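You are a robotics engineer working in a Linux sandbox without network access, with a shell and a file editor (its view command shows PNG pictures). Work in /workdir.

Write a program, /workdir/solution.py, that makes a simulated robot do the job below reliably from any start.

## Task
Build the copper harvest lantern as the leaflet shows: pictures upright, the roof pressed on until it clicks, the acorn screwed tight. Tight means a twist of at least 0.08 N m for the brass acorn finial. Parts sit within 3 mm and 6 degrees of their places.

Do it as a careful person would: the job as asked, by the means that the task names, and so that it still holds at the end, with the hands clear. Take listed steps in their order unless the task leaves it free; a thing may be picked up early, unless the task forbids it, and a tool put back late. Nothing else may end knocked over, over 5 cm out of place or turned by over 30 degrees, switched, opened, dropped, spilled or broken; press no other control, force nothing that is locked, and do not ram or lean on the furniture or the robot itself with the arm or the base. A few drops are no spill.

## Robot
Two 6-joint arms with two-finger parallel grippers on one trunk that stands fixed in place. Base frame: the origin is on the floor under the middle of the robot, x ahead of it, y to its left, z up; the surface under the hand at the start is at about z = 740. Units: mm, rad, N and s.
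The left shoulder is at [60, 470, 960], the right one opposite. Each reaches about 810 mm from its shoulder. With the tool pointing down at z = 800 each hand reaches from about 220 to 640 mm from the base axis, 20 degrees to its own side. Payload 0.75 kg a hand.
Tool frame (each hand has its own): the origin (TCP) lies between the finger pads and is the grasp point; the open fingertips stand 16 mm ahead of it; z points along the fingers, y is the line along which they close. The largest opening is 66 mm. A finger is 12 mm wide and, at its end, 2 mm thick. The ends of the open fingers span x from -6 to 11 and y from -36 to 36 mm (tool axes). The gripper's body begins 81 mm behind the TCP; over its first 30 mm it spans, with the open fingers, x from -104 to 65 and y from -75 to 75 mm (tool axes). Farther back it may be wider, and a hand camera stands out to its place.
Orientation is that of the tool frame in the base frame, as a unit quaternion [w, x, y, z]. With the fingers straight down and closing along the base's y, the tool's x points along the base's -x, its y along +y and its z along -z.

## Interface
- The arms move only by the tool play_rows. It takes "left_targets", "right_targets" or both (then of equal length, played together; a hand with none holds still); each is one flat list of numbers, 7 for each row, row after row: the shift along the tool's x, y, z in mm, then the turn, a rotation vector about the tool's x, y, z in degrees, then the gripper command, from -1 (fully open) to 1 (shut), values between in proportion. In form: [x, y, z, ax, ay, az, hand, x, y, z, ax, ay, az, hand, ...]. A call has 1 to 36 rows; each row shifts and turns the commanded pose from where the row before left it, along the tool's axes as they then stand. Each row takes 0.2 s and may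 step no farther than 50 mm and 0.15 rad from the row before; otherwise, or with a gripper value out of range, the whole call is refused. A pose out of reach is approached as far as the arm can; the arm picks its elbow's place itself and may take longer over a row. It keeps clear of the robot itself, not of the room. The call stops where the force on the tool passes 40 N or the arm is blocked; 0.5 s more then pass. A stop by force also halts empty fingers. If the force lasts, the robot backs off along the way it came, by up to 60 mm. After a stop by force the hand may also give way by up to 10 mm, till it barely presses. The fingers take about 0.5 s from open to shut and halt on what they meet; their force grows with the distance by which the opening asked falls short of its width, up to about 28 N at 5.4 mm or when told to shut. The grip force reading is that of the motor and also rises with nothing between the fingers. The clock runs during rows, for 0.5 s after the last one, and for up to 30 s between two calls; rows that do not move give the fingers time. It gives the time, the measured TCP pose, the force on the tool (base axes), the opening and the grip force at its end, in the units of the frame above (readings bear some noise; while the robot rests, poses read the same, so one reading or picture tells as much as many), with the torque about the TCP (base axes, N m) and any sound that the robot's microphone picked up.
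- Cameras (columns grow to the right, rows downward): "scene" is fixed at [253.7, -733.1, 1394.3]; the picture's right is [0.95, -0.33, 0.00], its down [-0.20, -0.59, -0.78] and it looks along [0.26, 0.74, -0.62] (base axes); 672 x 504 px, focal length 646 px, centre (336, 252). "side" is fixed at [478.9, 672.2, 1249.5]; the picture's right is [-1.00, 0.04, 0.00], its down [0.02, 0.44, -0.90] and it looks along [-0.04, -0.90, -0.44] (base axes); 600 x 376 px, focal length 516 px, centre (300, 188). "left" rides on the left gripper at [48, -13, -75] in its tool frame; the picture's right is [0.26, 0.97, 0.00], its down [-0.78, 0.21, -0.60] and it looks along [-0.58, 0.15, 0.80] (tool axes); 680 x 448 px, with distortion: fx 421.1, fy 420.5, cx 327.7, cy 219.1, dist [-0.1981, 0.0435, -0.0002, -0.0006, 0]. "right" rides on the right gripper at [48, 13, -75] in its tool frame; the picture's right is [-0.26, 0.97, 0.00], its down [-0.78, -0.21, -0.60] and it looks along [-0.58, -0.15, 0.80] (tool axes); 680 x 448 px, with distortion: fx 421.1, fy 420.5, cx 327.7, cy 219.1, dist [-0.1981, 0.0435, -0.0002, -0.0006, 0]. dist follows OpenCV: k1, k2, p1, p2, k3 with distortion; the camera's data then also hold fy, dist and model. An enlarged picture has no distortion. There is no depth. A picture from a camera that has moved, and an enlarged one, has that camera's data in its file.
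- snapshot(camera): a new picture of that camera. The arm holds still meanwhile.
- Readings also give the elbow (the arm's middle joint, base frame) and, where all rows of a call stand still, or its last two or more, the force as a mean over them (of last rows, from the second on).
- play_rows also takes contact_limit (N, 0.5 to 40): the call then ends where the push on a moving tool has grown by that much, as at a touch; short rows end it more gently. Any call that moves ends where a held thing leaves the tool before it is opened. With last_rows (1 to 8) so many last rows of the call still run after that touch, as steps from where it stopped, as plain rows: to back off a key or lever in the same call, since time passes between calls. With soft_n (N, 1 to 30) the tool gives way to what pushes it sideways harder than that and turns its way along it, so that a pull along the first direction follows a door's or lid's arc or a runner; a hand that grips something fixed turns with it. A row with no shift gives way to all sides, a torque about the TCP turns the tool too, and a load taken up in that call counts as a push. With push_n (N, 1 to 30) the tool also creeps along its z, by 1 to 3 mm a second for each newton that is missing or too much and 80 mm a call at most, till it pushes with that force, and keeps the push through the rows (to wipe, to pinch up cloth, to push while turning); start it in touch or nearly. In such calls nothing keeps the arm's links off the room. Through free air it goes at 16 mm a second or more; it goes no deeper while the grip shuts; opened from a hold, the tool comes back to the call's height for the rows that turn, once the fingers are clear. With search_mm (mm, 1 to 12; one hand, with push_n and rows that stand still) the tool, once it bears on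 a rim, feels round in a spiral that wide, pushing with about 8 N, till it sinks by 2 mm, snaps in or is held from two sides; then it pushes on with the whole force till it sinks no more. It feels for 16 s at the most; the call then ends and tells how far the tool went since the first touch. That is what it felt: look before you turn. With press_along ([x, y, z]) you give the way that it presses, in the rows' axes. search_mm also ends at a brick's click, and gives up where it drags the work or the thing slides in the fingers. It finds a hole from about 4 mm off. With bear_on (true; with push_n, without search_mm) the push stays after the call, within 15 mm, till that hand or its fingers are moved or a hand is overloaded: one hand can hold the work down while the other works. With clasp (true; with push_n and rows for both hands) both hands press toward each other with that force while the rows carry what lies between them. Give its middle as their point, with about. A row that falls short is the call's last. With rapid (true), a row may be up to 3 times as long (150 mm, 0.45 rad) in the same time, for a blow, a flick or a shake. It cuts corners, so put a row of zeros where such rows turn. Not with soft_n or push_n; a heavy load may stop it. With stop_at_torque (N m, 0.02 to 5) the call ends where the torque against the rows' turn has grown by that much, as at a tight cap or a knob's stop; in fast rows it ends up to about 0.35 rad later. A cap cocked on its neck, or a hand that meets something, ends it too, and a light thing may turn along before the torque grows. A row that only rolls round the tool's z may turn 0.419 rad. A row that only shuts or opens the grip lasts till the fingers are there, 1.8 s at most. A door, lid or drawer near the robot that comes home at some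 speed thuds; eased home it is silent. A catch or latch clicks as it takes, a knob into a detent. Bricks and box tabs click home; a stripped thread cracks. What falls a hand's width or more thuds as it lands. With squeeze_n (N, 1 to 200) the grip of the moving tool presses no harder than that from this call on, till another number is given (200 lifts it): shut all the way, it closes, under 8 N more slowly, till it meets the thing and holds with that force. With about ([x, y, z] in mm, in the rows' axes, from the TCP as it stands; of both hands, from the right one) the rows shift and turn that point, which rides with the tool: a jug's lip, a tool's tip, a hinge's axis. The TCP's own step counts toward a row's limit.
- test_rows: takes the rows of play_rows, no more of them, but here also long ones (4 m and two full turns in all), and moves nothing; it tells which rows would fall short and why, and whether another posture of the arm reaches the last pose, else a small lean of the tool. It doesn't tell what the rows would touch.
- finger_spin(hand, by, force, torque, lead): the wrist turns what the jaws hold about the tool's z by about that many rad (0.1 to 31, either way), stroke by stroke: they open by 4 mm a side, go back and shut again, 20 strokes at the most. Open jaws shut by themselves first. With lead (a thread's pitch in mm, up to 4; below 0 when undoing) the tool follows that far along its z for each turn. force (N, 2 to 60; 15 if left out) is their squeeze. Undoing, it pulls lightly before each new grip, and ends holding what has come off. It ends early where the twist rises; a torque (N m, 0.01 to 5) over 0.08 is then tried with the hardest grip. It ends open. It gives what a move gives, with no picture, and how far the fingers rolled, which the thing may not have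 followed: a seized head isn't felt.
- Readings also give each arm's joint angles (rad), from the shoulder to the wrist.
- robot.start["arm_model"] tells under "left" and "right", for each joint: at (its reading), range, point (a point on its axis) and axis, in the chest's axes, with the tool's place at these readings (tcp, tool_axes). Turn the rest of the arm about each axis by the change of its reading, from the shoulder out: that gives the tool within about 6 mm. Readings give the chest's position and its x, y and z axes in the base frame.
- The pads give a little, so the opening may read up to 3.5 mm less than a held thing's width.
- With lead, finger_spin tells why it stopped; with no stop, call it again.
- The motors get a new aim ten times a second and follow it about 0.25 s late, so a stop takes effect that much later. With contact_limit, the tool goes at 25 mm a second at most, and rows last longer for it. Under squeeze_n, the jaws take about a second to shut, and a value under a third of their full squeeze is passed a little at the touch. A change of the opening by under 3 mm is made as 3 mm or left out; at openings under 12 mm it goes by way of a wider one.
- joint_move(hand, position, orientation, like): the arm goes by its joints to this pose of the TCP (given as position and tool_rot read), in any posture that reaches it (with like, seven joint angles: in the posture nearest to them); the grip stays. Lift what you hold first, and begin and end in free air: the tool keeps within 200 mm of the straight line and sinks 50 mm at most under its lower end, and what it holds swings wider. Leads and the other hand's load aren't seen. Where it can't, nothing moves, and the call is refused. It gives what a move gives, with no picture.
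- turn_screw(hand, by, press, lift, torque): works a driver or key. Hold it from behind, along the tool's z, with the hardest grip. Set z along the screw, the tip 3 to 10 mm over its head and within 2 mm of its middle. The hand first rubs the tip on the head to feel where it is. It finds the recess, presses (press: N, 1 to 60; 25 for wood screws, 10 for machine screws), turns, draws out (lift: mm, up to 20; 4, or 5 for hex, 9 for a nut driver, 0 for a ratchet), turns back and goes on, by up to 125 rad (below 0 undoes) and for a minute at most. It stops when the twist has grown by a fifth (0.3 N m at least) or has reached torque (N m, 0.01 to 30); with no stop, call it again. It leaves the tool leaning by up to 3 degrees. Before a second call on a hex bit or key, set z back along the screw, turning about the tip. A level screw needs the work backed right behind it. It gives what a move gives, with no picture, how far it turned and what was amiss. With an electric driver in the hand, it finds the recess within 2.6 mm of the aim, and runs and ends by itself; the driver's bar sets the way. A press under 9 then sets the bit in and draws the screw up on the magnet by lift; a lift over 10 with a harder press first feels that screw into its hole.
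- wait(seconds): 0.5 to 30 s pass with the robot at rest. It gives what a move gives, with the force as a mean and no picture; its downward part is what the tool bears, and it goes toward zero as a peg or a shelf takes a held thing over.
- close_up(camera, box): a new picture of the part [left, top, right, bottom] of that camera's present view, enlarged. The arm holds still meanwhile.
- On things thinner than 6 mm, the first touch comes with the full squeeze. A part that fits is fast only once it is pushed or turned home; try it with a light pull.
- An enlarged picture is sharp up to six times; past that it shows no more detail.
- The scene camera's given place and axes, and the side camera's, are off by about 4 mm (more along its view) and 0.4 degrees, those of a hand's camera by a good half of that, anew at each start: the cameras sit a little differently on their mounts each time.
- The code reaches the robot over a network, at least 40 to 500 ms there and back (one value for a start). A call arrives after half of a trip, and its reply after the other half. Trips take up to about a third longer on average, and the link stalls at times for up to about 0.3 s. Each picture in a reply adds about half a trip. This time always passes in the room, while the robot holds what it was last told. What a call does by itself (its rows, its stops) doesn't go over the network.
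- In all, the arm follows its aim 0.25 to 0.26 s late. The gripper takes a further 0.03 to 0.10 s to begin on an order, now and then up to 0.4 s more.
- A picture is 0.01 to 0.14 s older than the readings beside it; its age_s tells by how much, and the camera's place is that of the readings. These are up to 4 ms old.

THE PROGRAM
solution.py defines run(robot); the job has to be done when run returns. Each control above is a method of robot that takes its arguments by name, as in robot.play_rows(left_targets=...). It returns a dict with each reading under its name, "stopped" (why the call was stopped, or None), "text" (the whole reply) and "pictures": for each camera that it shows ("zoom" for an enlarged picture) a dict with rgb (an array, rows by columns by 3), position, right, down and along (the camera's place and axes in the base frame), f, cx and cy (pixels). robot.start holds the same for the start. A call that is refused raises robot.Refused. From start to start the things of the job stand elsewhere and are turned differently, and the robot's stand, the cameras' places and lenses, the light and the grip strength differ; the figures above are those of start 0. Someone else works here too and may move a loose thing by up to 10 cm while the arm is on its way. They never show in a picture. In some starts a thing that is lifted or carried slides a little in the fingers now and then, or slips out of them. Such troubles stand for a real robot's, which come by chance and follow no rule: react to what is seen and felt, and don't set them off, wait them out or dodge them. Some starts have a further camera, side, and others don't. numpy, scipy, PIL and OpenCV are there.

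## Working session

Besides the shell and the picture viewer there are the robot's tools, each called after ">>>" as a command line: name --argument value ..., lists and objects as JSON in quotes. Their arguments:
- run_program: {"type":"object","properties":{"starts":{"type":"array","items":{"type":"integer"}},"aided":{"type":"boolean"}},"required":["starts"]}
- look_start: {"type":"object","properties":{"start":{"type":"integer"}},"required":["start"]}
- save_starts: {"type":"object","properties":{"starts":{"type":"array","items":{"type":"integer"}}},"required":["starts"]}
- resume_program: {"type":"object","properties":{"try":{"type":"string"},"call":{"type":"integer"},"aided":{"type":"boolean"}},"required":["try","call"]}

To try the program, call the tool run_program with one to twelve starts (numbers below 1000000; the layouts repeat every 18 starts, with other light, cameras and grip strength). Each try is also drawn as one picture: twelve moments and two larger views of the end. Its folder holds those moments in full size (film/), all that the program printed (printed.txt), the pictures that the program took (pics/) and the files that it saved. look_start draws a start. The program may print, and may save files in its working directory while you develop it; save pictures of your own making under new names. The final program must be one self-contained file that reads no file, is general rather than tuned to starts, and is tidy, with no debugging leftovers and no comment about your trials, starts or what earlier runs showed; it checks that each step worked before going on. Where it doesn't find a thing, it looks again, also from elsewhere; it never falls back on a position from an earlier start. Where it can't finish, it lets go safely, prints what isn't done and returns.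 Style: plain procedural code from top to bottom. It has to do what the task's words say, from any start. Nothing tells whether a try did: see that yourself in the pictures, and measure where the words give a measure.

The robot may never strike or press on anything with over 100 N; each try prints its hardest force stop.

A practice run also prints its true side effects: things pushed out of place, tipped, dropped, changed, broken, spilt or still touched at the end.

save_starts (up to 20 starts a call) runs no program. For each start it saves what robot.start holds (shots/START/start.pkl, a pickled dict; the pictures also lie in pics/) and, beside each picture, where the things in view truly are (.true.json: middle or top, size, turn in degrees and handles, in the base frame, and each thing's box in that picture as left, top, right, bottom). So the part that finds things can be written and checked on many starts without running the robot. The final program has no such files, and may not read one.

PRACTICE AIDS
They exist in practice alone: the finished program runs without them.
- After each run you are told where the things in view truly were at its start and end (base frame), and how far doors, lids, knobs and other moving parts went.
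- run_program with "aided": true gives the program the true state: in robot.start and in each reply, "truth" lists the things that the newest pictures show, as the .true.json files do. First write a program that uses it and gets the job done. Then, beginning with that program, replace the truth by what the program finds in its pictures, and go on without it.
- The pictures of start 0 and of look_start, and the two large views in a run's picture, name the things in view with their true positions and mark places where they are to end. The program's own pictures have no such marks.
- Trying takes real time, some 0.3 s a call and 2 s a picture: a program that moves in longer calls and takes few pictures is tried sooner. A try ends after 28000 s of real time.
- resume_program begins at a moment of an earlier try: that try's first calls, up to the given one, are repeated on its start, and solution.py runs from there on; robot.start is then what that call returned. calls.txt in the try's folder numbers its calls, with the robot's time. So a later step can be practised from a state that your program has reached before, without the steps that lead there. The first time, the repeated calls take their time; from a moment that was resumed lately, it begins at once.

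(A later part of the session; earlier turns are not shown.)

```bash
cd /workdir; cat src/40_vision.py
```

```text
# ---------------------------------------------------------------- pictures

VIEW_PLAY = ([0.4] * 3, [0.001] * 3)
ON_TABLE = ([8, 8, 0.3], [0.002, 0.002, 0.15])
GOOD, FAIR = 0.62, 0.5


def camera_pose(view, error=None):
    camera = view.camera
    error = camera.error.value if error is None else error
    if camera.name not in arms:
        return view.given @ motion(error)
    return tool_pose(camera, view.q, error) @ motion(error[12:]) @ camera.mount


def pixels(view, points):
    seen = (points - view.pose[:3, 3]) @ view.pose[:3, :3]
    return seen[..., :2] / np.maximum(seen[..., 2:], 1) * view.focal + view.centre


def in_picture(view, spots, border=4):
    return ((spots > border) & (spots < view.size - 1 - border)).all(-1)


def sample(image, spots):
    spots = np.atleast_3d(spots.astype(np.float32).T).T
    return cv2.remap(image, spots[..., 0], spots[..., 1], cv2.INTER_LINEAR, borderMode=cv2.BORDER_REPLICATE)


def table_colour(view, logs):
    """The colour of the table: what is bright and cool among the pixels where the table must be."""
    spots = pixels(view, np.array(list(product(range(230, 680, 8), range(-450, 550, 8), [TABLE]))))
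    seen = sample(logs, spots[in_picture(view, spots)])[0]
    seen = seen[seen.mean(1) > np.percentile(seen.mean(1), 92) - 0.45]
    warmth = seen[:, 0] - seen[:, 2]
    return np.median(seen[warmth <= np.percentile(warmth, 60)], axis=0)


def make_view(name, picture):
    """A picture without distortion, with its colours taken against the table's, and its camera."""
    camera = cameras[name]
    rgb = np.asarray(picture["rgb"], np.float32)
    view = Record(camera=camera, given=picture_pose(picture), play=unknown(*VIEW_PLAY), size=np.array(rgb.shape[1::-1]),
                  focal=np.array([picture["f"], picture.get("fy", picture["f"])]),
                  centre=np.array([picture["cx"], picture["cy"]]) - 0.5)
    if "dist" in picture:
        lens = np.array([[view.focal[0], 0, view.centre[0]], [0, view.focal[1], view.centre[1]], [0, 0, 1]])
        rgb = cv2.undistort(rgb, lens, np.array(picture["dist"], float))
    if name in arms:
        view.q = read_joints(camera, inverse(camera.offset) @ view.given @ inverse(camera.mount))
    view.pose = camera_pose(view)
    view.rgb = cv2.GaussianBlur(rgb, (0, 0), 0.8) + 12
    logs = np.log(view.rgb)
    if camera.table is None:
        camera.table, camera.wide = table_colour(view, logs), view
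    view.tint = cv2.transform(logs - camera.table, np.array([[1 / 3] * 3, [1, -1, 0], [0, 1, -1]]))
    view.warmth = view.tint[..., 1] + view.tint[..., 2]
    view.robot = ((view.tint[..., 0] < -0.7) & (view.warmth < 0.3)).astype(np.float32)
    blur = max(1.2, 1.8 * view.focal[0] / length(view.pose[:3, 3] - (420, 0, TABLE)))
    cooling = -blur * np.dstack(np.gradient(cv2.GaussianBlur(view.warmth * (1 - view.robot), (0, 0), blur))[::-1])
    view.cooling = (cooling / (length(cooling)[..., None] + 0.05)).astype(np.float32)
    return view


def snapshot(name):
    return make_view(name, robot.snapshot(camera=name)["pictures"][name])


def present_view(name):
    """A camera's whole field of view as it is placed now, without a picture."""
    wide = cameras[name].wide
    view = Record(camera=wide.camera, given=wide.given, q=arms[name].q if name in arms else None,
                  focal=wide.focal, centre=wide.centre, size=wide.size)
    view.pose = camera_pose(view)
    return view


def close_up(name, points, margin=25):
    """An enlarged picture that shows these points with a margin in mm."""
    view = present_view(name)
    spots = pixels(view, points)
    reach = margin * view.focal[0] / length(points.mean(0) - view.pose[:3, 3])
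    box = np.r_[np.clip(spots.min(0) - reach, 0, view.size - 60), np.clip(spots.max(0) + reach, 60, view.size)]
    box[2:] = np.maximum(box[2:], box[:2] + 60)
    return make_view(name, robot.close_up(camera=name, box=box.round().astype(int).tolist())["pictures"]["zoom"])


# ---------------------------------------------------------------- fitting shapes to edges

def hidden(solids, eye, points, beyond=-0.4):
    """Which lines of sight from the eye to the points, and so far beyond, pass through a solid."""
    rays, ends = unit(points - eye), length(points - eye) + beyond
    result = np.zeros(len(points), bool)
    for one in solids:
        centre = one.centre - eye
        near = np.nonzero(~result & (centre @ centre - (rays @ centre) ** 2 < one.radius ** 2))[0]
        if len(near):
            rate = rays[near] @ one.planes[:, :3].T + 1e-12
            meet = -(one.planes[:, :3] @ eye + one.planes[:, 3] + 0.05) / rate
            result[near] = (np.where(rate < 0, meet, 0).max(1)
                            < np.minimum(np.where(rate > 0, meet, np.inf).min(1), ends[near]))
    return result


def hidden_by(others, eye, points, beyond=-0.4):
    result = np.zeros(len(points), bool)
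    rays = unit(points - eye)
    for other in others:
        centre = middle(other) - eye
        near = np.nonzero(~result & (centre @ centre - (rays @ centre) ** 2 < other.shape.radius ** 2))[0]
        if len(near):
            back = inverse(other.pose)
            result[near] = hidden(other.shape.bulk, carry(back, eye), carry(back, points[near]), beyond)
    return result


def others_than(thing):
    return [other for other in things.values() if other.name != thing.name]


def outline(view, thing):
    """The thing's edge points that the view should show, with their normals in the picture."""
    edges, solids = thing.shape.edges, thing.shape.bulk
    eye = carry(inverse(thing.pose), view.pose[:3, 3])
    rays = unit(eye - edges.points)
    first, second = (rays * edges.first).sum(1), (rays * edges.second).sum(1)
    rim = (first > 0) != (second > 0)
    points = carry(thing.pose, edges.points)
    index = np.nonzero((rim | ((first > 0.1) & (second > 0.1) & edges.sharp))
                       & in_picture(view, pixels(view, points)))[0]
    index = index[::1 + len(index) // 900]
    outward = edges.first + edges.second
    index = index[~hidden(solids, eye, edges.points[index] + 0.1 * outward[index])]
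    index = index[~hidden_by(others_than(thing), view.pose[:3, 3], points[index])]
    rays, outward = rays[index], outward[index]
    across = np.cross(edges.along[index], rays)
    weight = edges.weight[index] * length(across)
    across = unit(np.where(edges.sharp[index, None], across * np.sign((across * outward).sum(1))[:, None],
                           outward - (outward * rays).sum(1)[:, None] * rays))
    outer = rim[index] & ~hidden(solids, eye, edges.points[index] + 1.5 * across, 2000)
    return Record(view=view, thing=thing, points=edges.points[index], outer=outer, weight=weight,
                  normals=unit((across @ thing.pose[:3, :3].T @ view.pose[:3, :3])[:, :2]),
                  scale=view.focal[0] / length(eye - thing.shape.centre))


def match(view, thing, reach):
    """Seeks each edge point along its normal, up to reach mm away; None if too little shows.

    From afar only the outer edges count, where the thing's warm colour gives way to a cooler one.
    """
    found = outline(view, thing)
    if len(found.points) < 8:
        return None
    spots, normals = pixels(view, carry(thing.pose, found.points)), found.normals
    found.weight = found.weight * (sample(view.robot, spots - normals * max(2, found.scale))[0] < 0.5)
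    span = int(np.ceil(max(2, reach * found.scale)))
    steps = np.arange(-span - 2, span + 3)
    lines = spots[:, None] + steps[:, None] * normals[:, None]
    sideways = normals[:, None, ::-1] * [-1.5, 1.5]
    colours = (sample(view.rgb, lines - sideways) + sample(view.rgb, lines) + sample(view.rgb, lines + sideways)) / 3
    rise = length(colours[:, 2:] - colours[:, :-2]) / 2 / colours.mean((1, 2))[:, None]
    if reach > 2.5:
        warmth = np.log(colours[..., 0] / colours[..., 2])
        cooling = (warmth[:, :-2] - warmth[:, 2:]) / 2
        rise = np.where(cooling > 0.012, np.minimum(rise, 6 * cooling), 0) * found.outer[:, None]
    peaks = (rise[:, 1:-1] >= rise[:, :-2]) & (rise[:, 1:-1] > rise[:, 2:])
    merit = peaks * np.sqrt(rise[:, 1:-1]) * np.exp(-(steps[2:-2] / span) ** 2)
    best = merit.argmax(1)
    before, top, after = (rise[np.arange(len(best)), best + k] for k in range(3))
    found.offsets = steps[2:-2][best] + np.clip((before - after) / np.minimum(2 * (before + after) - 4 * top, -1e-9), -0.5, 0.5)
    found.spots = spots + found.offsets[:, None] * normals
    found.strength = (merit.max(1) > 0) * np.clip((top - 0.02) / 0.05, 0, 1)
    found.reach = reach
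    return found


def loosen(thing, sigma=ON_TABLE, pivot=None):
    """Lets the next fit move the thing, by about sigma along and about the axes of the pivot."""
    thing.play = unknown(*sigma)
    thing.pivot = pose(middle(thing)) if pivot is None else pivot
    thing.prior = inverse(thing.pivot) @ thing.pose
    return thing


def adjust(matches, loose, calibrate=False):
    """One step of least squares on the loose things, the views and, if asked, the calibration."""
    views = list({id(m.view): m.view for m in matches}.values())
    unknowns = [item.play for item in loose + views] + [c.error for c in cameras.values() if calibrate]
    ends = np.cumsum([len(u.sigma) for u in unknowns])
    columns = {id(u): np.arange(end - len(u.sigma), end) for u, end in zip(unknowns, ends)}
    firmness = np.concatenate([1 / u.sigma ** 2 for u in unknowns])
    chains = {}
    for view in views:
        firmness[columns[id(view.play)]] /= 1 + np.sum((view.play.value / view.play.sigma) ** 2) / 30
        chains[id(view)] = chain = np.zeros((6, ends[-1]))
        chain[:, columns[id(view.play)]] = np.eye(6)
        if calibrate:
            error, here = view.camera.error, camera_pose(view)
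            chain[:, columns[id(error)]] = slopes(lambda e: between(here, camera_pose(view, e)), error.value)
    normal, pull = np.diag(firmness), firmness * np.concatenate([u.value for u in unknowns])
    for m in matches:
        view, thing = m.view, m.thing
        seen = carry(inverse(view.pose) @ thing.pose, m.points)
        miss = ((seen[:, :2] / seen[:, 2:] * view.focal + view.centre - m.spots) * m.normals).sum(1)
        gain = m.normals * view.focal / seen[:, 2:]
        gain = np.c_[gain, -(gain * seen[:, :2]).sum(1) / seen[:, 2]]
        rows, chain = -np.c_[gain, np.cross(seen, gain)], chains[id(view)]
        if any(thing is other for other in loose):
            to_pivot = inverse(thing.pivot) @ view.pose
            gain = gain @ to_pivot[:3, :3].T
            rows = np.c_[rows, gain, np.cross(carry(to_pivot, seen), gain)]
            chain = np.r_[chain, np.eye(ends[-1])[columns[id(thing.play)]]]
        noise = max(0.5, 0.25 * m.scale)
        weight = m.weight * m.strength / (1 + (miss / max(1.5 * noise, 0.4 * m.reach * m.scale)) ** 2) ** 2 / (8 * noise ** 2)
        normal += chain.T @ (rows.T @ (rows * weight[:, None])) @ chain
        pull += chain.T @ (rows.T @ (weight * miss))
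    step = np.linalg.solve(normal, pull)
    for u in unknowns:
        u.value = u.value - step[columns[id(u)]]
    for thing in loose:
        thing.pose = thing.pivot @ motion(thing.play.value) @ thing.prior
    for view in views:
        view.pose = camera_pose(view) @ motion(view.play.value)


def match_all(views, shown, reach):
    matches = (match(view, thing, reach) for view in views for thing in shown)
    return [m for m in matches if m is not None]


def fit(views, loose, fixed=(), reaches=(6, 4, 2.5, 1.5, 1.2)):
    """Moves the loose things onto the edges in the views; the fixed ones only steady the views."""
    for reach in reaches:
        matches = match_all(views, [*loose, *fixed], reach)
        for _ in range(2 if matches else 0):
            adjust(matches, loose)


def agreement(views, shown):
    """The share of the things' outer edges in sight that the pictures bear out."""
    hits, total = 0.0, 6.0
    for m in match_all(views, shown, 2.6):
        weight = m.weight * m.outer
        hits += (weight * np.minimum(2 * m.strength, 1))[np.abs(m.offsets) < max(1.0, 0.8 * m.scale)].sum()
        total += weight.sum()
    return hits / total


def support(views, thing):
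    """The share of all the thing's edges in sight, inner ones too, that lie on edges in the pictures."""
    hits, total = 0.0, 6.0
    for m in match_all(views, [thing], 1.2):
        hits += (m.weight * np.minimum(2 * m.strength, 1))[np.abs(m.offsets) < max(0.8, 0.5 * m.scale)].sum()
        total += m.weight.sum()
    return hits / total


# ---------------------------------------------------------------- finding things

CELL = 4.0
AREA_X, AREA_Y = np.arange(188, 740, CELL), np.arange(-460, 560, CELL)


def plane_map(view, image, z):
    """The image laid onto the level plane at this height, a pixel for each cell of the area."""
    cells = np.array([[0, CELL, AREA_X[0]], [CELL, 0, AREA_Y[0]], [0, 0, z]]) - np.outer(view.pose[:3, 3], [0, 0, 1])
    lens = np.array([[view.focal[0], 0, view.centre[0]], [0, view.focal[1], view.centre[1]], [0, 0, 1]])
    warp = lens @ view.pose[:3, :3].T @ cells
    laid = cv2.warpPerspective(image, warp, (len(AREA_Y), len(AREA_X)), flags=cv2.INTER_LINEAR | cv2.WARP_INVERSE_MAP)
    ahead = warp[2, 0] * np.arange(len(AREA_Y)) + warp[2, 1] * np.arange(len(AREA_X))[:, None] + warp[2, 2] > 30
    return laid * ahead[..., None]


def likeness(view, thing):
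    """For each pixel, how far it speaks for the thing (-1 to 1), and whether it could show it."""
    def near(colour, spread):
        return np.exp(-0.5 * (((view.tint - np.float32(colour)) / np.float32(spread)) ** 2).sum(-1))
    own = near(thing.shape.colour, (0.4, 0.12, 0.17))
    share = own / (own + 3 * near((-0.15, 0, 0), (0.35, 0.05, 0.06)) + 0.06)
    free = 1 - view.robot
    for other in others_than(thing):
        for one in other.shape.bulk:
            corners = pixels(view, carry(other.pose, one.corners))
            if in_picture(view, corners, -300).all():
                cv2.fillConvexPoly(free, cv2.convexHull(corners.round().astype(np.int32)), 0)
    return np.dstack([(2 * share - 1) * free, free]).astype(np.float32)


def likely_places(thing, views, count=7):
    """The poses on the table at which most of the thing's body would show its colour."""
    shape, images, levels, guesses = thing.shape, [likeness(view, thing) for view in views], {}, []
    body = shape.body[np.random.default_rng(0).choice(len(shape.body), 60)]
    body = np.r_[body, shape.skin[::max(1, len(shape.skin) // 40)]]
    for rest in shape.rests:
        round_one = shape.turns == 0 and rest[2, 2] > 0.9
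        for yaw in np.radians([0] if round_one else np.arange(0, 360 / max(shape.turns, 1), 10)):
            score = 0
            for x, y, z in carry(spin(z=yaw) @ rest, body):
                z = 6 * round(z / 6)
                if z not in levels:
                    both = sum(plane_map(view, image, TABLE + z) for view, image in zip(views, images))
                    levels[z] = np.pad(both[..., 0] / (both[..., 1] + 0.2 + 0.15 * len(views)), 30, constant_values=-1)
                i, j = 30 + round(x / CELL), 30 + round(y / CELL)
                score = score + levels[z][i:i + len(AREA_X), j:j + len(AREA_Y)]
            for i, j in np.argwhere((score == ndimage.maximum_filter(score, 7)) & (score > -0.2 * len(body)) & (score != 0)):
                guesses.append((score[i, j], on_table(AREA_X[i], AREA_Y[j], yaw) @ rest))
    places = []
    for _, place in sorted(guesses, key=lambda guess: -guess[0])[:400]:
        if not any(alike(shape, place, other, 14, 0.45) for other in places):
            places.append(place)
    return places[:count]


def gap_between(shape, a, b):
    """By how many mm and rad two poses of a shape differ, leaving its symmetry aside."""
    distance = length(carry(a, shape.centre) - carry(b, shape.centre))
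    if shape.turns == 0:
        return distance, np.arccos(np.clip(a[:3, 2] @ b[:3, 2], -1, 1))
    return distance, min(length(between(a @ spin(z=yaw), b)[3:]) for yaw in (0, np.pi)[:shape.turns])


def alike(shape, a, b, distance, angle):
    gap = gap_between(shape, a, b)
    return gap[0] < distance and gap[1] < angle


def best_views(thing, views, count=3):
    """The views that show the most of the thing, in the most detail."""
    def merit(view):
        points = carry(thing.pose, thing.shape.skin[::1 + len(thing.shape.skin) // 40])
        spots, eye = pixels(view, points), view.pose[:3, 3]
        clear = in_picture(view, spots) & (sample(view.robot, spots)[0] < 0.5) & ~hidden_by(others_than(thing), eye, points)
        return clear.mean() ** 2 * view.focal[0] / length(middle(thing) - eye)
    return sorted(views, key=merit, reverse=True)[:count]


def outer_edges(view, thing, most=150):
    """An even sample of the thing's outer edge points in the room, and their normals in the view."""
    found = outline(view, thing)
    chance = found.weight * found.outer
    keep = np.random.default_rng(0).random(len(chance)) < chance * most / max(most, chance.sum())
    return carry(thing.pose, found.points[keep]), found.normals[keep]


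def nudge(thing, views, step):
    """Shifts and turns a thing on the table to where its warm colour ends along its outline."""
    centre, shifts = middle(thing), step * np.array(list(product(range(-4, 5), range(-4, 5), [0])))
    upright_round = thing.shape.turns == 0 and thing.pose[2, 2] > 0.9
    yaws = np.zeros(1) if upright_round else np.arange(-4, 5) * min(0.13, step / thing.shape.radius * 1.5)
    scores = np.zeros((len(yaws), len(shifts))) - 0.001 * length(shifts) - 0.01 * np.abs(yaws)[:, None]
    for view in views:
        points, normals = outer_edges(view, thing)
        for k, yaw in enumerate(yaws if len(points) > 4 else []):
            moved = carry(spin(z=yaw), points - centre) + centre + shifts[:, None]
            scores[k] += (sample(view.cooling, pixels(view, moved)) * normals).sum((1, 2))
    k, i = np.unravel_index(scores.argmax(), scores.shape)
    thing.pose = pose(centre + shifts[i]) @ spin(z=yaws[k]) @ pose(-centre) @ thing.pose


def try_places(thing, places, views, sigma=ON_TABLE, pivot=None, reaches=(4, 3, 2, 1.5)):
    """Fits the thing from each of these poses; gives the best agreement and its pose."""
    results = [(0.0, thing.pose)]
    for place in places:
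        trial = moved(thing, place)
        copies = [Record(**{**vars(view), "play": Record(value=view.play.value, sigma=2 * view.play.sigma)})
                  for view in best_views(trial, views)]
        for step in (3.5, 1.5) if pivot is None else ():
            nudge(trial, copies, step)
        fit(copies, [loosen(trial, sigma, pivot)], reaches=reaches)
        if distance_to(others_than(trial), carry(trial.pose, trial.shape.skin)) > -5:
            results.append((agreement(copies, [trial]), trial.pose))
    return max(results, key=lambda result: result[0])


def find(name, kind, views, least=FAIR):
    """Seeks a thing all over the table and notes it if it is there."""
    thing = new_thing(name, kind, np.eye(4))
    quality, thing.pose = try_places(thing, likely_places(thing, views), views)
    if quality > least:
        things[name] = thing
    return quality > least
```

```bash
cd /workdir; cat src/50_clearance.py src/60_survey.py
```

```text
# ---------------------------------------------------------------- keeping clear

PLATFORM_FRONT, PLATFORM_TOP, LEAFLET_FOOT = 187.0, 838.0, 685.0
RAISED = np.array([0, -0.3, 1.75, 0, 1.7, 0])
PACE, CLEAR = 42, 22.0


def hull_points(sections, spacing):
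    """Points on the skin of a body, given its cross-sections as z, x from, x to, y from, y to."""
    points = []
    for a, b in zip(np.array(sections, float), np.array(sections[1:], float)):
        for t in np.linspace(0, 1, int(abs(b[0] - a[0]) / spacing) + 2):
            z, *box = a + (b - a) * t
            xs, ys = (np.linspace(low, high, int((high - low) / spacing) + 2) for low, high in (box[:2], box[2:]))
            points += [(x, y, z) for x in xs for y in ys if t in (0, 1) or x in xs[[0, -1]] or y in ys[[0, -1]]]
    return np.array(points)


FINGER = hull_points([(16, -3, 9, 0, 3), (0, -7, 14, 0, 8), (-24, -14, 20, 1, 15),
                      (-48, -28, 28, 4, 26), (-75, -30, 30, 4, 29)], 7)
HAND_BODY = np.vstack([hull_points([(-75, -30, 30, -78, 78), (-105, -30, 30, -78, 78)], 11),
                       hull_points([(-70, 40, 64, -25, 25), (-100, 30, 64, -25, 25)], 11),
                       hull_points([(-90, -104, -45, -28, 28), (-140, -104, -30, -28, 28)], 14),
                       hull_points([(-105, -35, 45, -45, 45), (-240, -40, 40, -45, 45)], 22)])
HAND_BALLS = np.array([(0, 0, -160, 50), (0, 45, -90, 42), (0, -45, -90, 42), (-75, 0, -112, 45), (50, 0, -84, 28)])


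def hand_points(opening):
    finger = FINGER + (0, opening / 2, 0)
    return np.vstack([finger, finger * (1, -1, 1), HAND_BODY])


def arm_balls(arm, q, opening=WIDEST):
    """Balls that cover the arm: their centres and radii."""
    elbow, wrist, _ = links(arm, q)
    chain = [arm.shoulder - (0, 0, 120), arm.shoulder, elbow, wrist]
    hand = np.vstack([HAND_BALLS] + [(2, side * (opening / 2 + out), z, radius) for side in SIGNS
                                     for out, z, radius in ((3, 5, 12), (8, -20, 19), (15, -50, 28))])
    centres = [np.linspace(a, b, 7) for a, b in zip(chain, chain[1:])] + [carry(tool_pose(arm, q), hand[:, :3])]
    return np.vstack(centres), np.r_[[42] * 21, hand[:, 3]]


def blocked(balls, eye, points):
    """Which lines of sight from the eye to the points pass through one of the balls."""
    centres, radii = balls[0] - eye, balls[1]
    along = np.clip(unit(points - eye) @ centres.T, 0, length(points - eye)[:, None])
    return (length(unit(points - eye)[:, None] * along[..., None] - centres) < radii).any(1)


def distance_to(others, points):
    """The least distance of the points from these things, up to AURA."""
    least = AURA
    for other in others:
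        shape = other.shape
        near = points[length(points - middle(other)) < shape.radius + least]
        cells = np.rint((carry(inverse(other.pose), near) - shape.corner) / VOXEL).astype(int)
        cells = cells[((cells >= 0) & (cells < shape.field.shape)).all(1)]
        least = shape.field[tuple(cells.T)].min(initial=least)
    return least


def distance_to_furniture(points):
    """The least distance of the points from the robot's platform and from the leaning leaflet."""
    x, _, z = points.T
    return min(np.maximum(x - PLATFORM_FRONT, z - PLATFORM_TOP).min(), (LEAFLET_FOOT + 0.45 * (z - TABLE) - x).min())


def standing():
    return [thing for thing in things.values() if thing.where != "hand"]


def hand_clearance(tool, opening, others):
    points = carry(tool, hand_points(opening))
    return min(distance_to(others, points), distance_to_furniture(points), points[:, 2].min() - TABLE + 4)


def arm_gap(arm, q, other_q):
    (ours, our_radii), (theirs, their_radii) = arm_balls(arm, q, arm.asked), arm_balls(arm.other, other_q, arm.other.asked)
    return (length(ours[:, None] - theirs) - our_radii[:, None] - their_radii).min()


def clearance(arm, q):
    """How far the arm, with what it holds, keeps from everything in this posture."""
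    tool = tool_pose(arm, q)
    others = [thing for thing in things.values() if thing is not arm.load]
    least = min(hand_clearance(tool, max(arm.asked, arm.opening), others), arm_gap(arm, q, arm.other.q))
    if arm.load is not None:
        points = carry(tool @ arm.load.held, arm.load.shape.skin)
        least = min(least, distance_to(others, points), distance_to_furniture(points), points[:, 2].min() - TABLE)
    return least


def raised(q, share):
    """The posture with the arm drawn up by a share of the way, and the wrist following."""
    step = share * (RAISED - q) * (0, 1, 1, 0, 0, 0)
    step[4] = -step.sum()
    return np.clip(q + step, LOWEST, HIGHEST)


def route(arm, goal):
    """Joint readings along a clear way to the goal, or None."""
    start, chance = arm.q, np.random.default_rng(0)
    ends = [(tool_pose(arm, q)[:3, 3], min(CLEAR, clearance(arm, q) - 1.5)) for q in (start, goal)]

    def clear(a, b):
        for q in swing(arm, a, b, 22):
            place = tool_pose(arm, q)[:3, 3]
            if clearance(arm, q) < min([CLEAR] + [room + 0.12 * length(place - end) for end, room in ends]):
                return False
        return True

    halfway = (start + goal) / 2
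    ways = [[]] + [[raised(halfway, share)] for share in (0.25, 0.5)]
    ways += [[raised(start, a), raised(goal, b)] for a, b in ((0.15, 0.15), (0.4, 0.15), (0.15, 0.4), (0.5, 0.5), (1, 1))]
    ways += [[np.clip(raised(q, chance.random()) + chance.normal(0, 0.2, 6), LOWEST, HIGHEST) for q in (start, goal)]
             for _ in range(40)]
    for way in ways:
        legs = list(zip([start] + way, way + [goal]))
        if all(clear(a, b) for a, b in legs):
            return [q for a, b in legs for q in swing(arm, a, b, PACE)]
    return None


def travel(arm, goal):
    """Takes the arm to a posture by a clear way, after moving the other arm off if need be."""
    if arm.adrift:
        regain_aim(arm)
    path = route(arm, goal) if arm_gap(arm, goal, arm.other.q) > 15 else None
    if path is None and not at_rest(arm.other) and arm.other.load is None:
        go_to_rest(arm.other)
        path = route(arm, goal)
    if path is None:
        raise Trouble(f"the {arm.name} arm finds no clear way")
    expect_free(follow(arm, path))


def expect_free(reply):
    if reply["stopped"]:
        raise Trouble(f"a move was stopped: {reply['stopped']}")


def at_rest(arm):
    return np.abs(arm.q - arm.rest).max() < 0.1


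def go_to_rest(arm):
    if not at_rest(arm):
        path = route(arm, arm.rest)
        if path is None:
            raise Trouble(f"the {arm.name} arm finds no clear way back")
        expect_free(follow(arm, path))


def choose_rest(arm):
    """The posture, out of the way, in which the arm hides the least from the fixed cameras."""
    area = np.array(list(product(range(230, 660, 60), range(-350, 480, 60), (TABLE, TABLE + 130))))
    choices = [np.r_[turn, lean, fold, 0, 1.7, 0] for turn in (-1.0, -1.5, -0.5) for lean, fold in ((-0.3, 1.75), (-0.9, 1.9))]
    return min(choices, key=lambda q: sum((3 if name == "scene" else 1) * blocked(arm_balls(arm, q), camera.eye, area).sum()
                                          for name, camera in cameras.items() if name not in arms))


# ---------------------------------------------------------------- survey and calibration

SURVEY = np.array([[1.38, 1.0, 0.53, -1.1, 2.01, -1.78], [1.1, -0.56, 2.29, -0.71, 0.83, -1.06],
                   [0.05, -0.13, 2.26, 1.01, 1.28, -0.33], [0.09, 0.71, 1.11, 1.01, 2.09, -0.07],
                   [1.29, 0.8, 0.7, -0.3, 1.61, 1.77], [0.06, 0.69, 1.04, 0.88, 1.43, 2.45]])
TURNS = (0.0, -0.25, 0.25)
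PARTS = ("frame", "roof", "candle", "ring", "acorn")
IN_SLOT = ([6, 0.6, 0.4], [0.05, 0.004, 0.015])


def fixed_cameras():
    return [name for name in cameras if name not in arms]


def line_up(view):
    """Turns and shifts the view of an uncalibrated camera onto the things known so far."""
    points, normals = (np.vstack(parts) for parts in zip(*[outer_edges(view, thing) for thing in things.values()]))
    if len(points) < 40:
        return False
    spots, trials = pixels(view, points) - view.centre, []
    span, roll_span = (27, 3) if view.camera.name in arms else (8, 0)
    shifts = 3 * np.array(list(product(range(-span, span + 1), repeat=2)))
    for roll in np.radians(3 * np.arange(-roll_span, roll_span + 1)):
        seen = sample(view.cooling, shifts[:, None] + spots @ spin(z=roll)[:2, :2] + view.centre)
        score = (seen * normals).sum((1, 2))
        across, down = shifts[score.argmax()] / view.focal
        trials.append((score.max(), between(np.eye(4), spin(z=roll) @ spin(down, -across))))
    view.play = unknown([12] * 3, [0.1] * 3)
    view.play.value = max(trials, key=lambda trial: trial[0])[1]
    view.pose = camera_pose(view) @ motion(view.play.value)
    fit([view], [], list(things.values()), (12, 8, 5, 3, 3))
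    return agreement([view], things.values()) > 0.45


def loosen_resting(thing):
    if thing.where == "holder":
        return loosen(thing, IN_SLOT, thing.pose)
    return loosen(thing)


def find_panes(views):
    """Tells which slot of the holder has which kind of pane, and how each pane stands in it."""
    slots = {f"slot {k}": things["holder"].pose @ shift(0, y, SLOT_FLOOR) for k, y in enumerate(SLOTS)}
    things.update({name: new_thing(name, "narrow", place, "holder") for name, place in slots.items()})
    trials = [{kind: try_places(new_thing(name, kind, place), [place], views, IN_SLOT, place) for kind in PANE_HALF}
              for name, place in slots.items()]
    trials.sort(key=lambda trial: trial["narrow"][0] - trial["wide"][0])
    for name in slots:
        del things[name]
    for trial, (kind, order) in zip(trials, product(PANE_HALF, ("first", "second"))):
        name = f"{order} {kind} pane"
        things[name] = new_thing(name, kind, trial[kind][1], "holder")


def calibrate(views, reaches):
    loose = [loosen_resting(thing) for thing in things.values()]
    for reach in reaches:
        matches = match_all(views, loose, reach)
        for _ in range(2):
            adjust(matches, loose, calibrate=True)


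def find_holder(views):
    """Finds the holder together with its panes."""
    if find("holder", "loaded holder", views, 0.45):
        things["holder"] = new_thing("holder", "holder", things["holder"].pose)
        find_panes(views)


def first_calibration(views):
    """Lines each view up with the large things, which show best, and calibrates roughly on them."""
    lined_up = []
    for view in views:
        if things and not line_up(view):
            continue
        if view.camera.name not in arms and len(things) < 2:
            for name, kind, least in (("frame", "frame", 0.7), ("holder", "loaded holder", 0.52), ("roof", "roof", 0.8)):
                if name not in things:
                    find(name, kind, [view], least)
        if things:
            lined_up.append(view)
    loose = [loosen(thing) for thing in things.values()]
    for slack in (20, 10, 4, 2, 1) if things else ():
        matches = match_all(lined_up, loose, 3)
        for view in lined_up:
            view.play.sigma = slack * np.hstack(VIEW_PLAY)
        for _ in range(2):
            adjust(matches, loose, calibrate=True)


def settle_survey(views):
    first_calibration(views)
    for view in views:
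        view.play, view.pose = unknown(*VIEW_PLAY), camera_pose(view)
    calibrate(views, (8, 5, 3))
    things.pop("holder", None)
    find_holder(views)
    for kind in PARTS:
        if kind not in things or agreement(best_views(things[kind], views), [things[kind]]) < GOOD:
            things.pop(kind, None)
            find(kind, kind, views)
    calibrate(views, (2.5, 1.5, 1.2))


def look_around(turn=0.0):
    """Pictures of the table from the fixed cameras and, from many sides, from the free hands."""
    free = [arm for arm in arms.values() if arm.load is None]
    for arm in free:
        go_to_rest(arm)
    views = [snapshot(name) for name in fixed_cameras()]
    for arm in free:
        for q in SURVEY + (turn, 0, 0, 0, 0, 0):
            path = route(arm, q) if clearance(arm, q) > CLEAR else None
            if path:
                expect_free(follow(arm, path))
                views.append(snapshot(arm.name))
        go_to_rest(arm)
    return views


def survey():
    """Finds all the things and calibrates the arms on them."""
    for arm in arms.values():
        arm.rest = choose_rest(arm)
        high = np.r_[arm.q[0], RAISED[1:]]
        expect_free(follow(arm, swing(arm, arm.q, high, PACE) + swing(arm, high, arm.rest, PACE)))
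        regain_aim(arm)
    views = []
    for turn in TURNS:
        views += look_around(turn)
        settle_survey(views)
        missing = [kind for kind in (*PARTS, "holder") if kind not in things]
        if not missing:
            things["holder"].home = things["holder"].pose
            return
        things.clear()
    raise Trouble(f"not found: {', '.join(missing)}")
```

```bash
cd /workdir; cat src/70_plans.py src/75_tracking.py
```

```text
# ---------------------------------------------------------------- planning a move

PAD_MIDDLE, FINGERTIP = 2.5, 16.0
TILTS = np.radians([0, 10, -10, 20, -20, 30, -30, 40, -40, 44, -44, 50, -50, 55, -55])
ROUND = np.radians(np.arange(0, 360, 15))
QUARTERS = np.radians([0, 90, 180, 270])
LEAST_ROOM, APPROACH = 3.0, 70.0
UP = np.array([0.0, 0.0, 1.0])


def grip_pose(point, yaw, tilt, ahead=0.0, across=PAD_MIDDLE):
    """The tool pose, tilted about its closing line, that has this point between its pads."""
    return pose(point) @ spin(z=yaw) @ spin(y=np.pi + tilt) @ shift(-across, 0, -ahead)


def low_grip(point, yaw, tilt, floor, across=PAD_MIDDLE):
    """The grip on this point that reaches as far past it as a floor at this height allows."""
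    past = (point[2] - floor - 6 * abs(np.sin(tilt))) / np.cos(tilt)
    return grip_pose(point, yaw, tilt, FINGERTIP - np.clip(past, 2, 16), across)


def is_upright(place):
    return place[2, 2] > 0.9


def grips(thing):
    """The ways to take a thing as it lies now: the tool's pose in its axes, the width, and a cost."""
    kind, found = thing.kind, []
    if not is_upright(thing.pose):
        point = carry(thing.pose, (0, 0, 12.0 if kind == "acorn" else 50.0))
        along = np.arctan2(thing.pose[1, 2], thing.pose[0, 2])
        for yaw, tilt in product(ROUND, TILTS):
            tool = low_grip(point, along + yaw, tilt, TABLE + 1.5)
            width = 2 * np.abs(carry(inverse(tool) @ thing.pose, thing.shape.skin)[:, 1]).max()
            if width < 55:
                found.append((inverse(thing.pose) @ tool, width, 8 * abs(np.sin(yaw))))
    elif kind in PANE_HALF:
        found = [(grip_pose((x, 0, PANE_HEIGHT - 10), yaw, tilt), 3.6, abs(x) / 12 + 6 * tilt ** 2)
                 for x, yaw, tilt in product((0, -14, 14), (0, np.pi), TILTS[:7])]
    elif kind == "candle":
        found = [(grip_pose((0, 0, 60), yaw, tilt), 40, 0) for yaw, tilt in product(ROUND, TILTS)]
    elif kind == "ring":
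        found = [(low_grip((0, 0, 5.8), yaw, tilt, 1.0), 56.6, 0) for yaw, tilt in product(ROUND, TILTS)]
    elif kind == "acorn":
        found = [(low_grip((0, 0, 12), yaw, tilt, 4.5, 0), 26.5, 0) for yaw, tilt in product(ROUND, TILTS)]
    elif kind == "roof":
        found = [(low_grip((0, 0, 47), yaw, tilt, 35.5), 35.2, 0) for yaw, tilt in product(QUARTERS, TILTS)]
    elif kind == "frame":
        found = [(grip_pose((48 * a, 36 * b, 90), yaw, tilt), 14, 0)
                 for a, b, yaw, tilt in product(SIGNS, SIGNS, QUARTERS, TILTS[:9])]
    return [Record(pose=grip, width=width, opening=min(WIDEST, width + 20),
                   cost=cost + 4 * (1 + (thing.pose @ grip)[2, 2])) for grip, width, cost in found]


def way_room(tools, opening, others):
    """The least clearance of the hand on the straight ways through these poses."""
    least = AURA
    for a, b in zip(tools, tools[1:]):
        step = between(a, b)
        for t in np.linspace(0, 1, int(length(step[:3]) / 14) + 2):
            least = min(least, hand_clearance(a @ motion(step * t), opening, others))
            if least < LEAST_ROOM:
                return least
    return least


def room_cost(room):
    return np.inf if room < LEAST_ROOM else 12 / room


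def stand_off(arm, tool, step):
    """The tool's pose a step away, and its cost; it is drawn in, square to the jaws, if need be."""
    back = unit(np.cross(tool[:3, 1], (0, 0, 1)))
    back *= np.sign(back @ (arm.shoulder - tool[:3, 3]))
    poses = np.array([pose(step + back * way) @ tool for way in (0, 25, 50, 80)])
    costs = strain(joints_for(arm, poses)) + 0.5 * np.arange(4)
    return poses[costs.argmin()], costs.min()


def ways_to_take(thing):
    """Each hand and grip in reach of a thing, with the tool's poses before it, at it and over it."""
    height = PANE_HEIGHT + 12 if thing.where == "holder" else 60
    for arm in arms.values():
        if arm.load is thing:
            tool, grip = tool_pose(arm), Record(pose=inverse(thing.held), width=arm.opening)
            yield Record(thing=thing, arm=arm, grip=grip, near=tool, take=tool, above=tool, room=AURA, cost=0.0)
            return
    for arm, grip in product(arms.values(), grips(thing)):
        take = thing.pose @ grip.pose
        cost = grip.cost + strain(joints_for(arm, np.array([take, shift(z=20) @ take]))).max()
        if np.isfinite(cost) and carry(take, HAND_BODY)[:, 2].min() > TABLE - 1:
            (near, first), (above, second) = stand_off(arm, take, -APPROACH * take[:3, 2]), stand_off(arm, take, UP * height)
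            if np.isfinite(first + second):
                yield Record(thing=thing, arm=arm, grip=grip, near=near, take=take, above=above, room=None,
                             cost=cost + max(first, second))


def plan_move(thing, goals, entry, costs=0.0, tilt=1.15):
    """The best way to take a thing and bring it to one of these poses, or None.

    It comes down from the entry's height, with the tool tilted no more than given.
    """
    goals, others, options = np.array(goals), others_than(thing), []
    for way in ways_to_take(thing):
        puts = goals @ way.grip.pose
        totals = (way.cost + costs + strain(joints_for(way.arm, puts))
                  + strain(joints_for(way.arm, shift(z=entry) @ puts)) + 4 * (1 + puts[:, 2, 2]))
        if -puts[0, 2, 2] > np.cos(tilt) and carry(puts[0], HAND_BODY)[:, 2].min() > TABLE - 1:
            options += [(totals[k], way, k) for k in np.argsort(totals)[:60] if totals[k] < np.inf]
    best = Record(cost=np.inf)
    for cost, way, k in sorted(options, key=lambda option: option[0])[:3000]:
        if cost + 2 * room_cost(20) > best.cost:
            break
        if way.room is None:
            way.room = way_room([way.near, way.take, shift(z=20) @ way.take, way.above], way.grip.opening, others)
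        if cost + room_cost(way.room) < best.cost:
            put = goals[k] @ way.grip.pose
            room = way_room([put, shift(z=entry) @ put], min(WIDEST, way.grip.width + 8), others)
            cost += room_cost(way.room) + room_cost(room)
            if cost < best.cost:
                best = Record(**{**vars(way), "cost": cost}, goal=goals[k], choice=k, entry=entry)
    return best if np.isfinite(best.cost) else None


def plan_drag(handle, shifts, others):
    """The best way to take a thing and slide it along the table to each of these shifts; or None."""
    best = Record(cost=np.inf)
    for way in ways_to_take(handle):
        tools = [way.take] + [pose(step) @ way.take for step in shifts]
        leave, cost = stand_off(way.arm, tools[-1], -APPROACH * way.take[:3, 2])
        cost += way.cost + strain(joints_for(way.arm, np.array(tools))).max()
        if cost < best.cost and all(line(way.arm, a, b, 40) for a, b in zip(tools, tools[1:])):
            cost += room_cost(way_room([way.near, way.take], way.grip.opening, others_than(handle)))
            cost += room_cost(way_room(tools + [leave], way.grip.opening, others))
            if cost < best.cost:
                best = Record(**{**vars(way), "cost": cost}, shifts=shifts, leave=leave)
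    return best if np.isfinite(best.cost) else None


# ---------------------------------------------------------------- planning the use of the table

SPOTS = np.stack(np.meshgrid(np.arange(200.0, 700, 10), np.arange(-380.0, 490, 10), indexing="ij"), -1)


def spot_cells(points):
    cells = np.clip(np.rint((points - SPOTS[0, 0]) / 10).astype(int), 0, np.array(SPOTS.shape[:2]) - 1)
    return cells[..., 0], cells[..., 1]


def footprint(thing):
    return thinned(carry(thing.pose, thing.shape.skin)[:, :2], 8)


def footprint_gaps(thing, points):
    """For each spot, how near these points would be to a thing that is slid there."""
    local = (points - SPOTS[:, :, None]) @ thing.pose[:2, :2]
    return length(np.maximum(np.abs(local) - thing.shape.high[:2], 0)).min(-1)


def upright_strain(arm, height, farther=0.0):
    """For each spot, the strain of a hand that points down at this height, a bit farther out."""
    away = unit(SPOTS - arm.shoulder[:2])
    tools = np.zeros((*SPOTS.shape[:2], 4, 4))
    tools[..., :2, 0], tools[..., :2, 1] = -away, away[..., ::-1] * (-1, 1)
    tools[..., :2, 3], tools[..., 2, 2:], tools[..., 3, 3] = SPOTS + farther * away, (-1, TABLE + height), 1
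    return strain(joints_for(arm, tools))


def plan_way(thing, spot_costs, fixed, movable):
    """The best spot to slide a thing to, by at most two straight legs.

    Gives the cost, the legs' ends and those movable things that are in the way.
    """
    start, reach = thing.pose[:2, 3], np.abs(thing.pose[0, :2]) @ thing.shape.high[:2]
    furniture = np.minimum(SPOTS[..., 0] - min(PLATFORM_FRONT + reach, start[0] - 12),
                           max(LEAFLET_FOOT - reach, start[0] + 12) - SPOTS[..., 0])
    gaps = np.dstack([np.min([furniture] + [footprint_gaps(thing, footprint(other)) for other in fixed], axis=0)]
                     + [footprint_gaps(thing, footprint(other)) for other in movable])

    order = np.argsort(spot_costs, axis=None)[:600:2]
    ends, turns = SPOTS.reshape(-1, 2)[order], np.r_[[start], SPOTS[::4, ::4].reshape(-1, 2)]
    least = np.clip(gaps[spot_cells(start)] - 4, 1, 16)
    first = (gaps[spot_cells(np.linspace(start, turns, 40))] < least).any(0)
    turns, first = turns[~first[:, 0]], first[~first[:, 0]]
    touched = first[:, None] | (gaps[spot_cells(np.linspace(turns[:, None], ends[None], 40))] < least).any(0)
    costs = (spot_costs.ravel()[order] + (length(turns - start)[:, None] + length(turns[:, None] - ends)) / 150
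             + 0.3 * (length(turns - start) > 0)[:, None] + 3 * touched[..., 1:].sum(-1))
    costs[touched[..., 0]] = np.inf
    if not np.isfinite(costs).any():
        return np.inf, [], []
    i, k = np.unravel_index(costs.argmin(), costs.shape)
    return costs[i, k], [turns[i], ends[k]], [other for other, hit in zip(movable, touched[i, k, 1:]) if hit]


def loose_things():
    return [thing for thing in things.values() if thing.where == "table" and thing.kind not in ("frame", "holder")]


def swept(thing, shifts):
    """The ground that a thing covers while it is slid to each of these shifts in turn."""
    ends = np.r_[[(0, 0, 0)], shifts][:, :2]
    steps = np.vstack([np.linspace(a, b, 12) for a, b in zip(ends, ends[1:])])
    return thinned((footprint(thing) + steps[:, None]).reshape(-1, 2), 12)


def plan_holder():
    """The hand that is to take the panes, and the shift of the holder that brings them in its reach."""
    holder, choices = things["holder"], []
    toward = -np.sign(holder.pose[0, 1]) * holder.pose[:3, 1] * (1, 1, 0)
    panes = sorted(riders(holder), key=lambda pane: toward @ pane.pose[:3, 3])
    for way in (0, 40, 70, 100, 130, 160, 190):
        ways = [list(ways_to_take(moved(pane, pose(way * toward) @ pane.pose))) for pane in panes[:2]]
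        for arm in arms.values():
            worst = max(min((one.cost for one in options if one.arm is arm), default=np.inf) for options in ways)
            choices.append((worst + way / 50 + 2 * (way > 0), arm, way * toward))
    return min(choices, key=lambda choice: choice[0])[1:]


def work_spot_costs(hand, holder_ground):
    """For each spot, how awkward it would be for this hand to build the lantern there."""
    frame = things["frame"]
    costs = upright_strain(hand, POST_TOP + PANE_HEIGHT, 40)
    costs += np.maximum(0, length(SPOTS - hand.other.shoulder[:2]) - 540) / 25 + np.maximum(0, 285 - SPOTS[..., 0]) / 15
    costs += 8 * np.maximum(0, 1 - footprint_gaps(frame, holder_ground) / 70) ** 2
    for other in loose_things():
        costs += np.clip(70 - footprint_gaps(frame, footprint(other)), 0, 40) / 30
    return costs


def handy_places(thing, keep_free=()):
    """Free poses on the table from which a hand, pointing down, can take a thing to the lantern."""
    cell = spot_cells(things["frame"].pose[:2, 3])
    costs = np.min([upright_strain(arm, 90) + min(6, upright_strain(arm, 205)[cell]) for arm in arms.values()], axis=0)
    costs += np.maximum(0, 300 - SPOTS[..., 0]) / 10 + length(SPOTS - middle(thing)[:2]) / 250
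    home = footprint(moved(things["holder"], things["holder"].home))
    crowd = [(footprint(other), 120 if other.shape.high[2] > 60 else 60) for other in others_than(thing)]
    for points, wanted in crowd + [(points, 120) for points in (*keep_free, home)]:
        gap = length(points - SPOTS[:, :, None]).min(-1) - max(thing.shape.high[:2]) * 1.2
        costs += np.where(gap < 12, np.inf, np.maximum(0, wanted - 20 - gap) / 20)
    spots, costs = SPOTS[::3, ::3].reshape(-1, 2), costs[::3, ::3].ravel()
    best = [k for k in np.argsort(costs)[:40] if costs[k] < np.inf]
    return np.array([on_table(*spots[k], yaw) for k in best for yaw in ROUND]), np.repeat(costs[best], len(ROUND))


def plan_relay(thing, keep_free=()):
    """How to stand a thing on a handy spot; failing that, how to lay it so that it can be stood up."""
    goals, costs = handy_places(thing, keep_free)
    plan = plan_move(thing, goals, 40, costs)
    if plan is not None or is_upright(thing.pose):
        return plan
    lying = goals @ next(rest for rest in thing.shape.rests if not is_upright(rest))
    facing = np.max([dot(unit(arm.shoulder - lying[:, :3, 3]), lying[:, :3, 2]) for arm in arms.values()], axis=0)
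    lying_costs = costs + 6 * (1 - facing)
    for _ in range(8):
        plan = plan_move(thing, lying, 40, lying_costs)
        if plan is None or plan_move(moved(thing, plan.goal), goals, 40, costs):
            break
        lying_costs[length(lying[:, :3, 3] - plan.goal[:3, 3]) < 50] = np.inf
    return plan


# ---------------------------------------------------------------- keeping track of the things

IN_HAND = ([2, 0.7, 2], [0.008, 0.04, 0.008])
COARSE, FINE = (8, 5, 3.5, 2.5, 1.5, 1.2), (2.5, 1.5, 1.2)


def place_at(thing, place):
    for rider in riders(thing):
        rider.pose = place @ inverse(thing.pose) @ rider.pose
    thing.pose = place


def refit(views, loose, reaches=COARSE):
    """Fits things to the views, each as far as the table, a slot or a hand leaves it free."""
    before, hands = [thing.pose for thing in loose], [arm for arm in arms.values() if arm.load is not None]
    for thing in loose:
        loosen_resting(thing)
    for arm in hands:
        loosen(arm.load, IN_HAND, tool_pose(arm))
    fit(views, loose, reaches=reaches)
    for thing, old, new in zip(loose, before, [thing.pose for thing in loose]):
        thing.pose = old
        place_at(thing, new)
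    for arm in hands:
        arm.load.held = inverse(tool_pose(arm)) @ arm.load.pose


def views_of(points, names):
    """Enlarged pictures of these points from those of the cameras that can see them."""
    views = []
    for name in names:
        view = present_view(name)
        seen = in_picture(view, pixels(view, points))
        for arm in arms.values():
            if arm.name != name:
                seen &= ~blocked(arm_balls(arm, arm.q, arm.opening), view.pose[:3, 3], points)
        if seen.mean() > 0.3:
            views.append(close_up(name, points))
    return views


def measure_load(arm, views, base=None):
    """Measures how a thing lies in the fingers, where it may have slid, and where its base is."""
    thing, start, tool, trials = arm.load, arm.load.pose, tool_pose(arm), []
    if base is not None:
        before = base.pose
        refit(views, [base], FINE)
        if support(views, base) < 0.5:
            refit(views, [base])
        print("   base", between(before, base.pose) * DEG, support(views, base))
    for down, turn in product((0, 3, 6, 10, 15), (0, 0.07, -0.07, 0.16, -0.16)):
        thing.pose = shift(z=-down) @ tool @ spin(y=turn) @ inverse(tool) @ start
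        refit(views, [thing], FINE)
        trials.append((support(views, thing) - 0.03 * bool(trials), thing.pose))
        if trials[0][0] > 0.6:
            break
    quality, thing.pose = max(trials, key=lambda trial: trial[0])
    refit(views, [thing] if base is None else [base, thing], FINE)
    print("   load", between(start, thing.pose) * DEG, trials[0][0], quality, *[f"{v.camera.name} {support([v], thing):.2f}" for v in views])
    KEEP(views)


def with_riders(thing):
    """A stand-in for a thing together with all that rides on it."""
    solids = [solid(carry(inverse(thing.pose) @ rider.pose, one.corners)) for rider in riders(thing) for one in rider.shape.bulk]
    group = moved(thing, thing.pose)
    if solids:
        group.shape = make_shape(thing.shape.solids + solids, thing.shape.colour, 1)
    return group


def empty_slots():
    taken = [pane.pose[:3, 3] for pane in riders(things["holder"])]
    slots = [things["holder"].pose @ shift(0, y, SLOT_FLOOR) for y in SLOTS]
    return [slot for slot in slots if all(length(slot[:3, 3] - spot) > 25 for spot in taken)]


def find_again(thing, views):
    """Seeks a thing, with what rides on it, all over the table; a pane also in the holder's slots."""
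    group, carried = with_riders(thing), riders(thing)
    for rider in carried:
        del things[rider.name]
    found = [(*try_places(group, [thing.pose, *likely_places(group, views)], views), "table")]
    if thing.kind in PANE_HALF:
        found += [(*try_places(thing, [slot], views, IN_SLOT, slot), "holder") for slot in empty_slots()]
    things.update({rider.name: rider for rider in carried})
    quality, place, where = max(found, key=lambda one: one[0])
    print("   find again", thing.name, quality, place[:3, 3], where)
    if quality > FAIR:
        if thing.shape.turns == 2 and is_upright(place) and place[:3, 0] @ thing.pose[:3, 0] < 0:
            place = place @ spin(z=np.pi)
        place_at(thing, place)
        thing.where, thing.astray = where, False


def is_gone(thing, views):
    """Whether the views ought to show a thing that stands on the table, and do not."""
    in_sight = sum((m.weight * m.outer).sum() for m in match_all(views, [thing], 2.6))
    quality = try_places(thing, [thing.pose], views, pivot=pose(middle(thing)))[0]
    NOTE(f"{thing.name[:5]} {in_sight:.0f} {quality:.2f}")
    return in_sight > 20 and quality < 0.35 * in_sight / (in_sight + 6)


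def check_table():
    """Makes sure that the things are still where they were, and seeks those that are not."""
    views = [snapshot(name) for name in fixed_cameras()]
    for thing in things.values():
        thing.astray = thing.astray or (thing.where == "table" and is_gone(thing, views))
    NOTE()
    views = []
    for turn in TURNS:
        astray = [thing for thing in things.values() if thing.astray]
        if astray:
            views += look_around(turn)
            for thing in sorted(astray, key=lambda thing: -thing.shape.radius):
                find_again(thing, views)
    for thing in things.values():
        if thing.astray:
            raise Trouble(f"the {thing.name} is not to be found")


def watch_postures(arm, points):
    """Postures from which the hand's camera has these points in view, the best first."""
    centre, tools, costs = points.mean(0), [], []
    for bearing, height, distance, roll in product(ROUND, np.radians([12, 25, 40]), (230, 290, 370, 470),
                                                   np.radians([0, 45, -45, 90, -90, 180])):
        camera = pose(centre) @ spin(z=bearing) @ spin(x=-np.pi / 2 - height) @ spin(z=np.pi + roll) @ shift(z=-distance)
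        tools.append(camera @ inverse(arm.mount))
        costs.append(distance / 80 + abs(height - 0.4))
    postures = joints_for(arm, np.array(tools))
    costs = costs + strain(postures) + 0.3 * np.abs(postures - arm.q).max(1)
    return [(costs[k], postures[k]) for k in np.argsort(costs) if costs[k] < np.inf]


def post_watch(arm, points, busy):
    """Places a hand to watch these points, clear of the other hand at its busy poses."""
    busy, best = joints_for(arm.other, np.array(busy)), (np.inf, arm.rest)
    balls = arm_balls(arm.other, busy[0], arm.other.opening)
    around = [thing for thing in standing() if length(middle(thing)[:2] - points.mean(0)[:2]) > 70]
    for cost, q in watch_postures(arm, points):
        if cost > best[0]:
            break
        tool = tool_pose(arm, q)
        eye = (tool @ arm.mount)[:3, 3]
        if min(arm_gap(arm, q, other_q) for other_q in busy) > 30 and hand_clearance(tool, WIDEST, things.values()) > 25:
            cost += 8 * (blocked(balls, eye, points) | hidden_by(around, eye, points)).mean()
            best = min(best, (cost, q), key=lambda choice: choice[0])
    if np.abs(best[1] - arm.q).max() > 0.1:
        travel(arm, best[1])
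```

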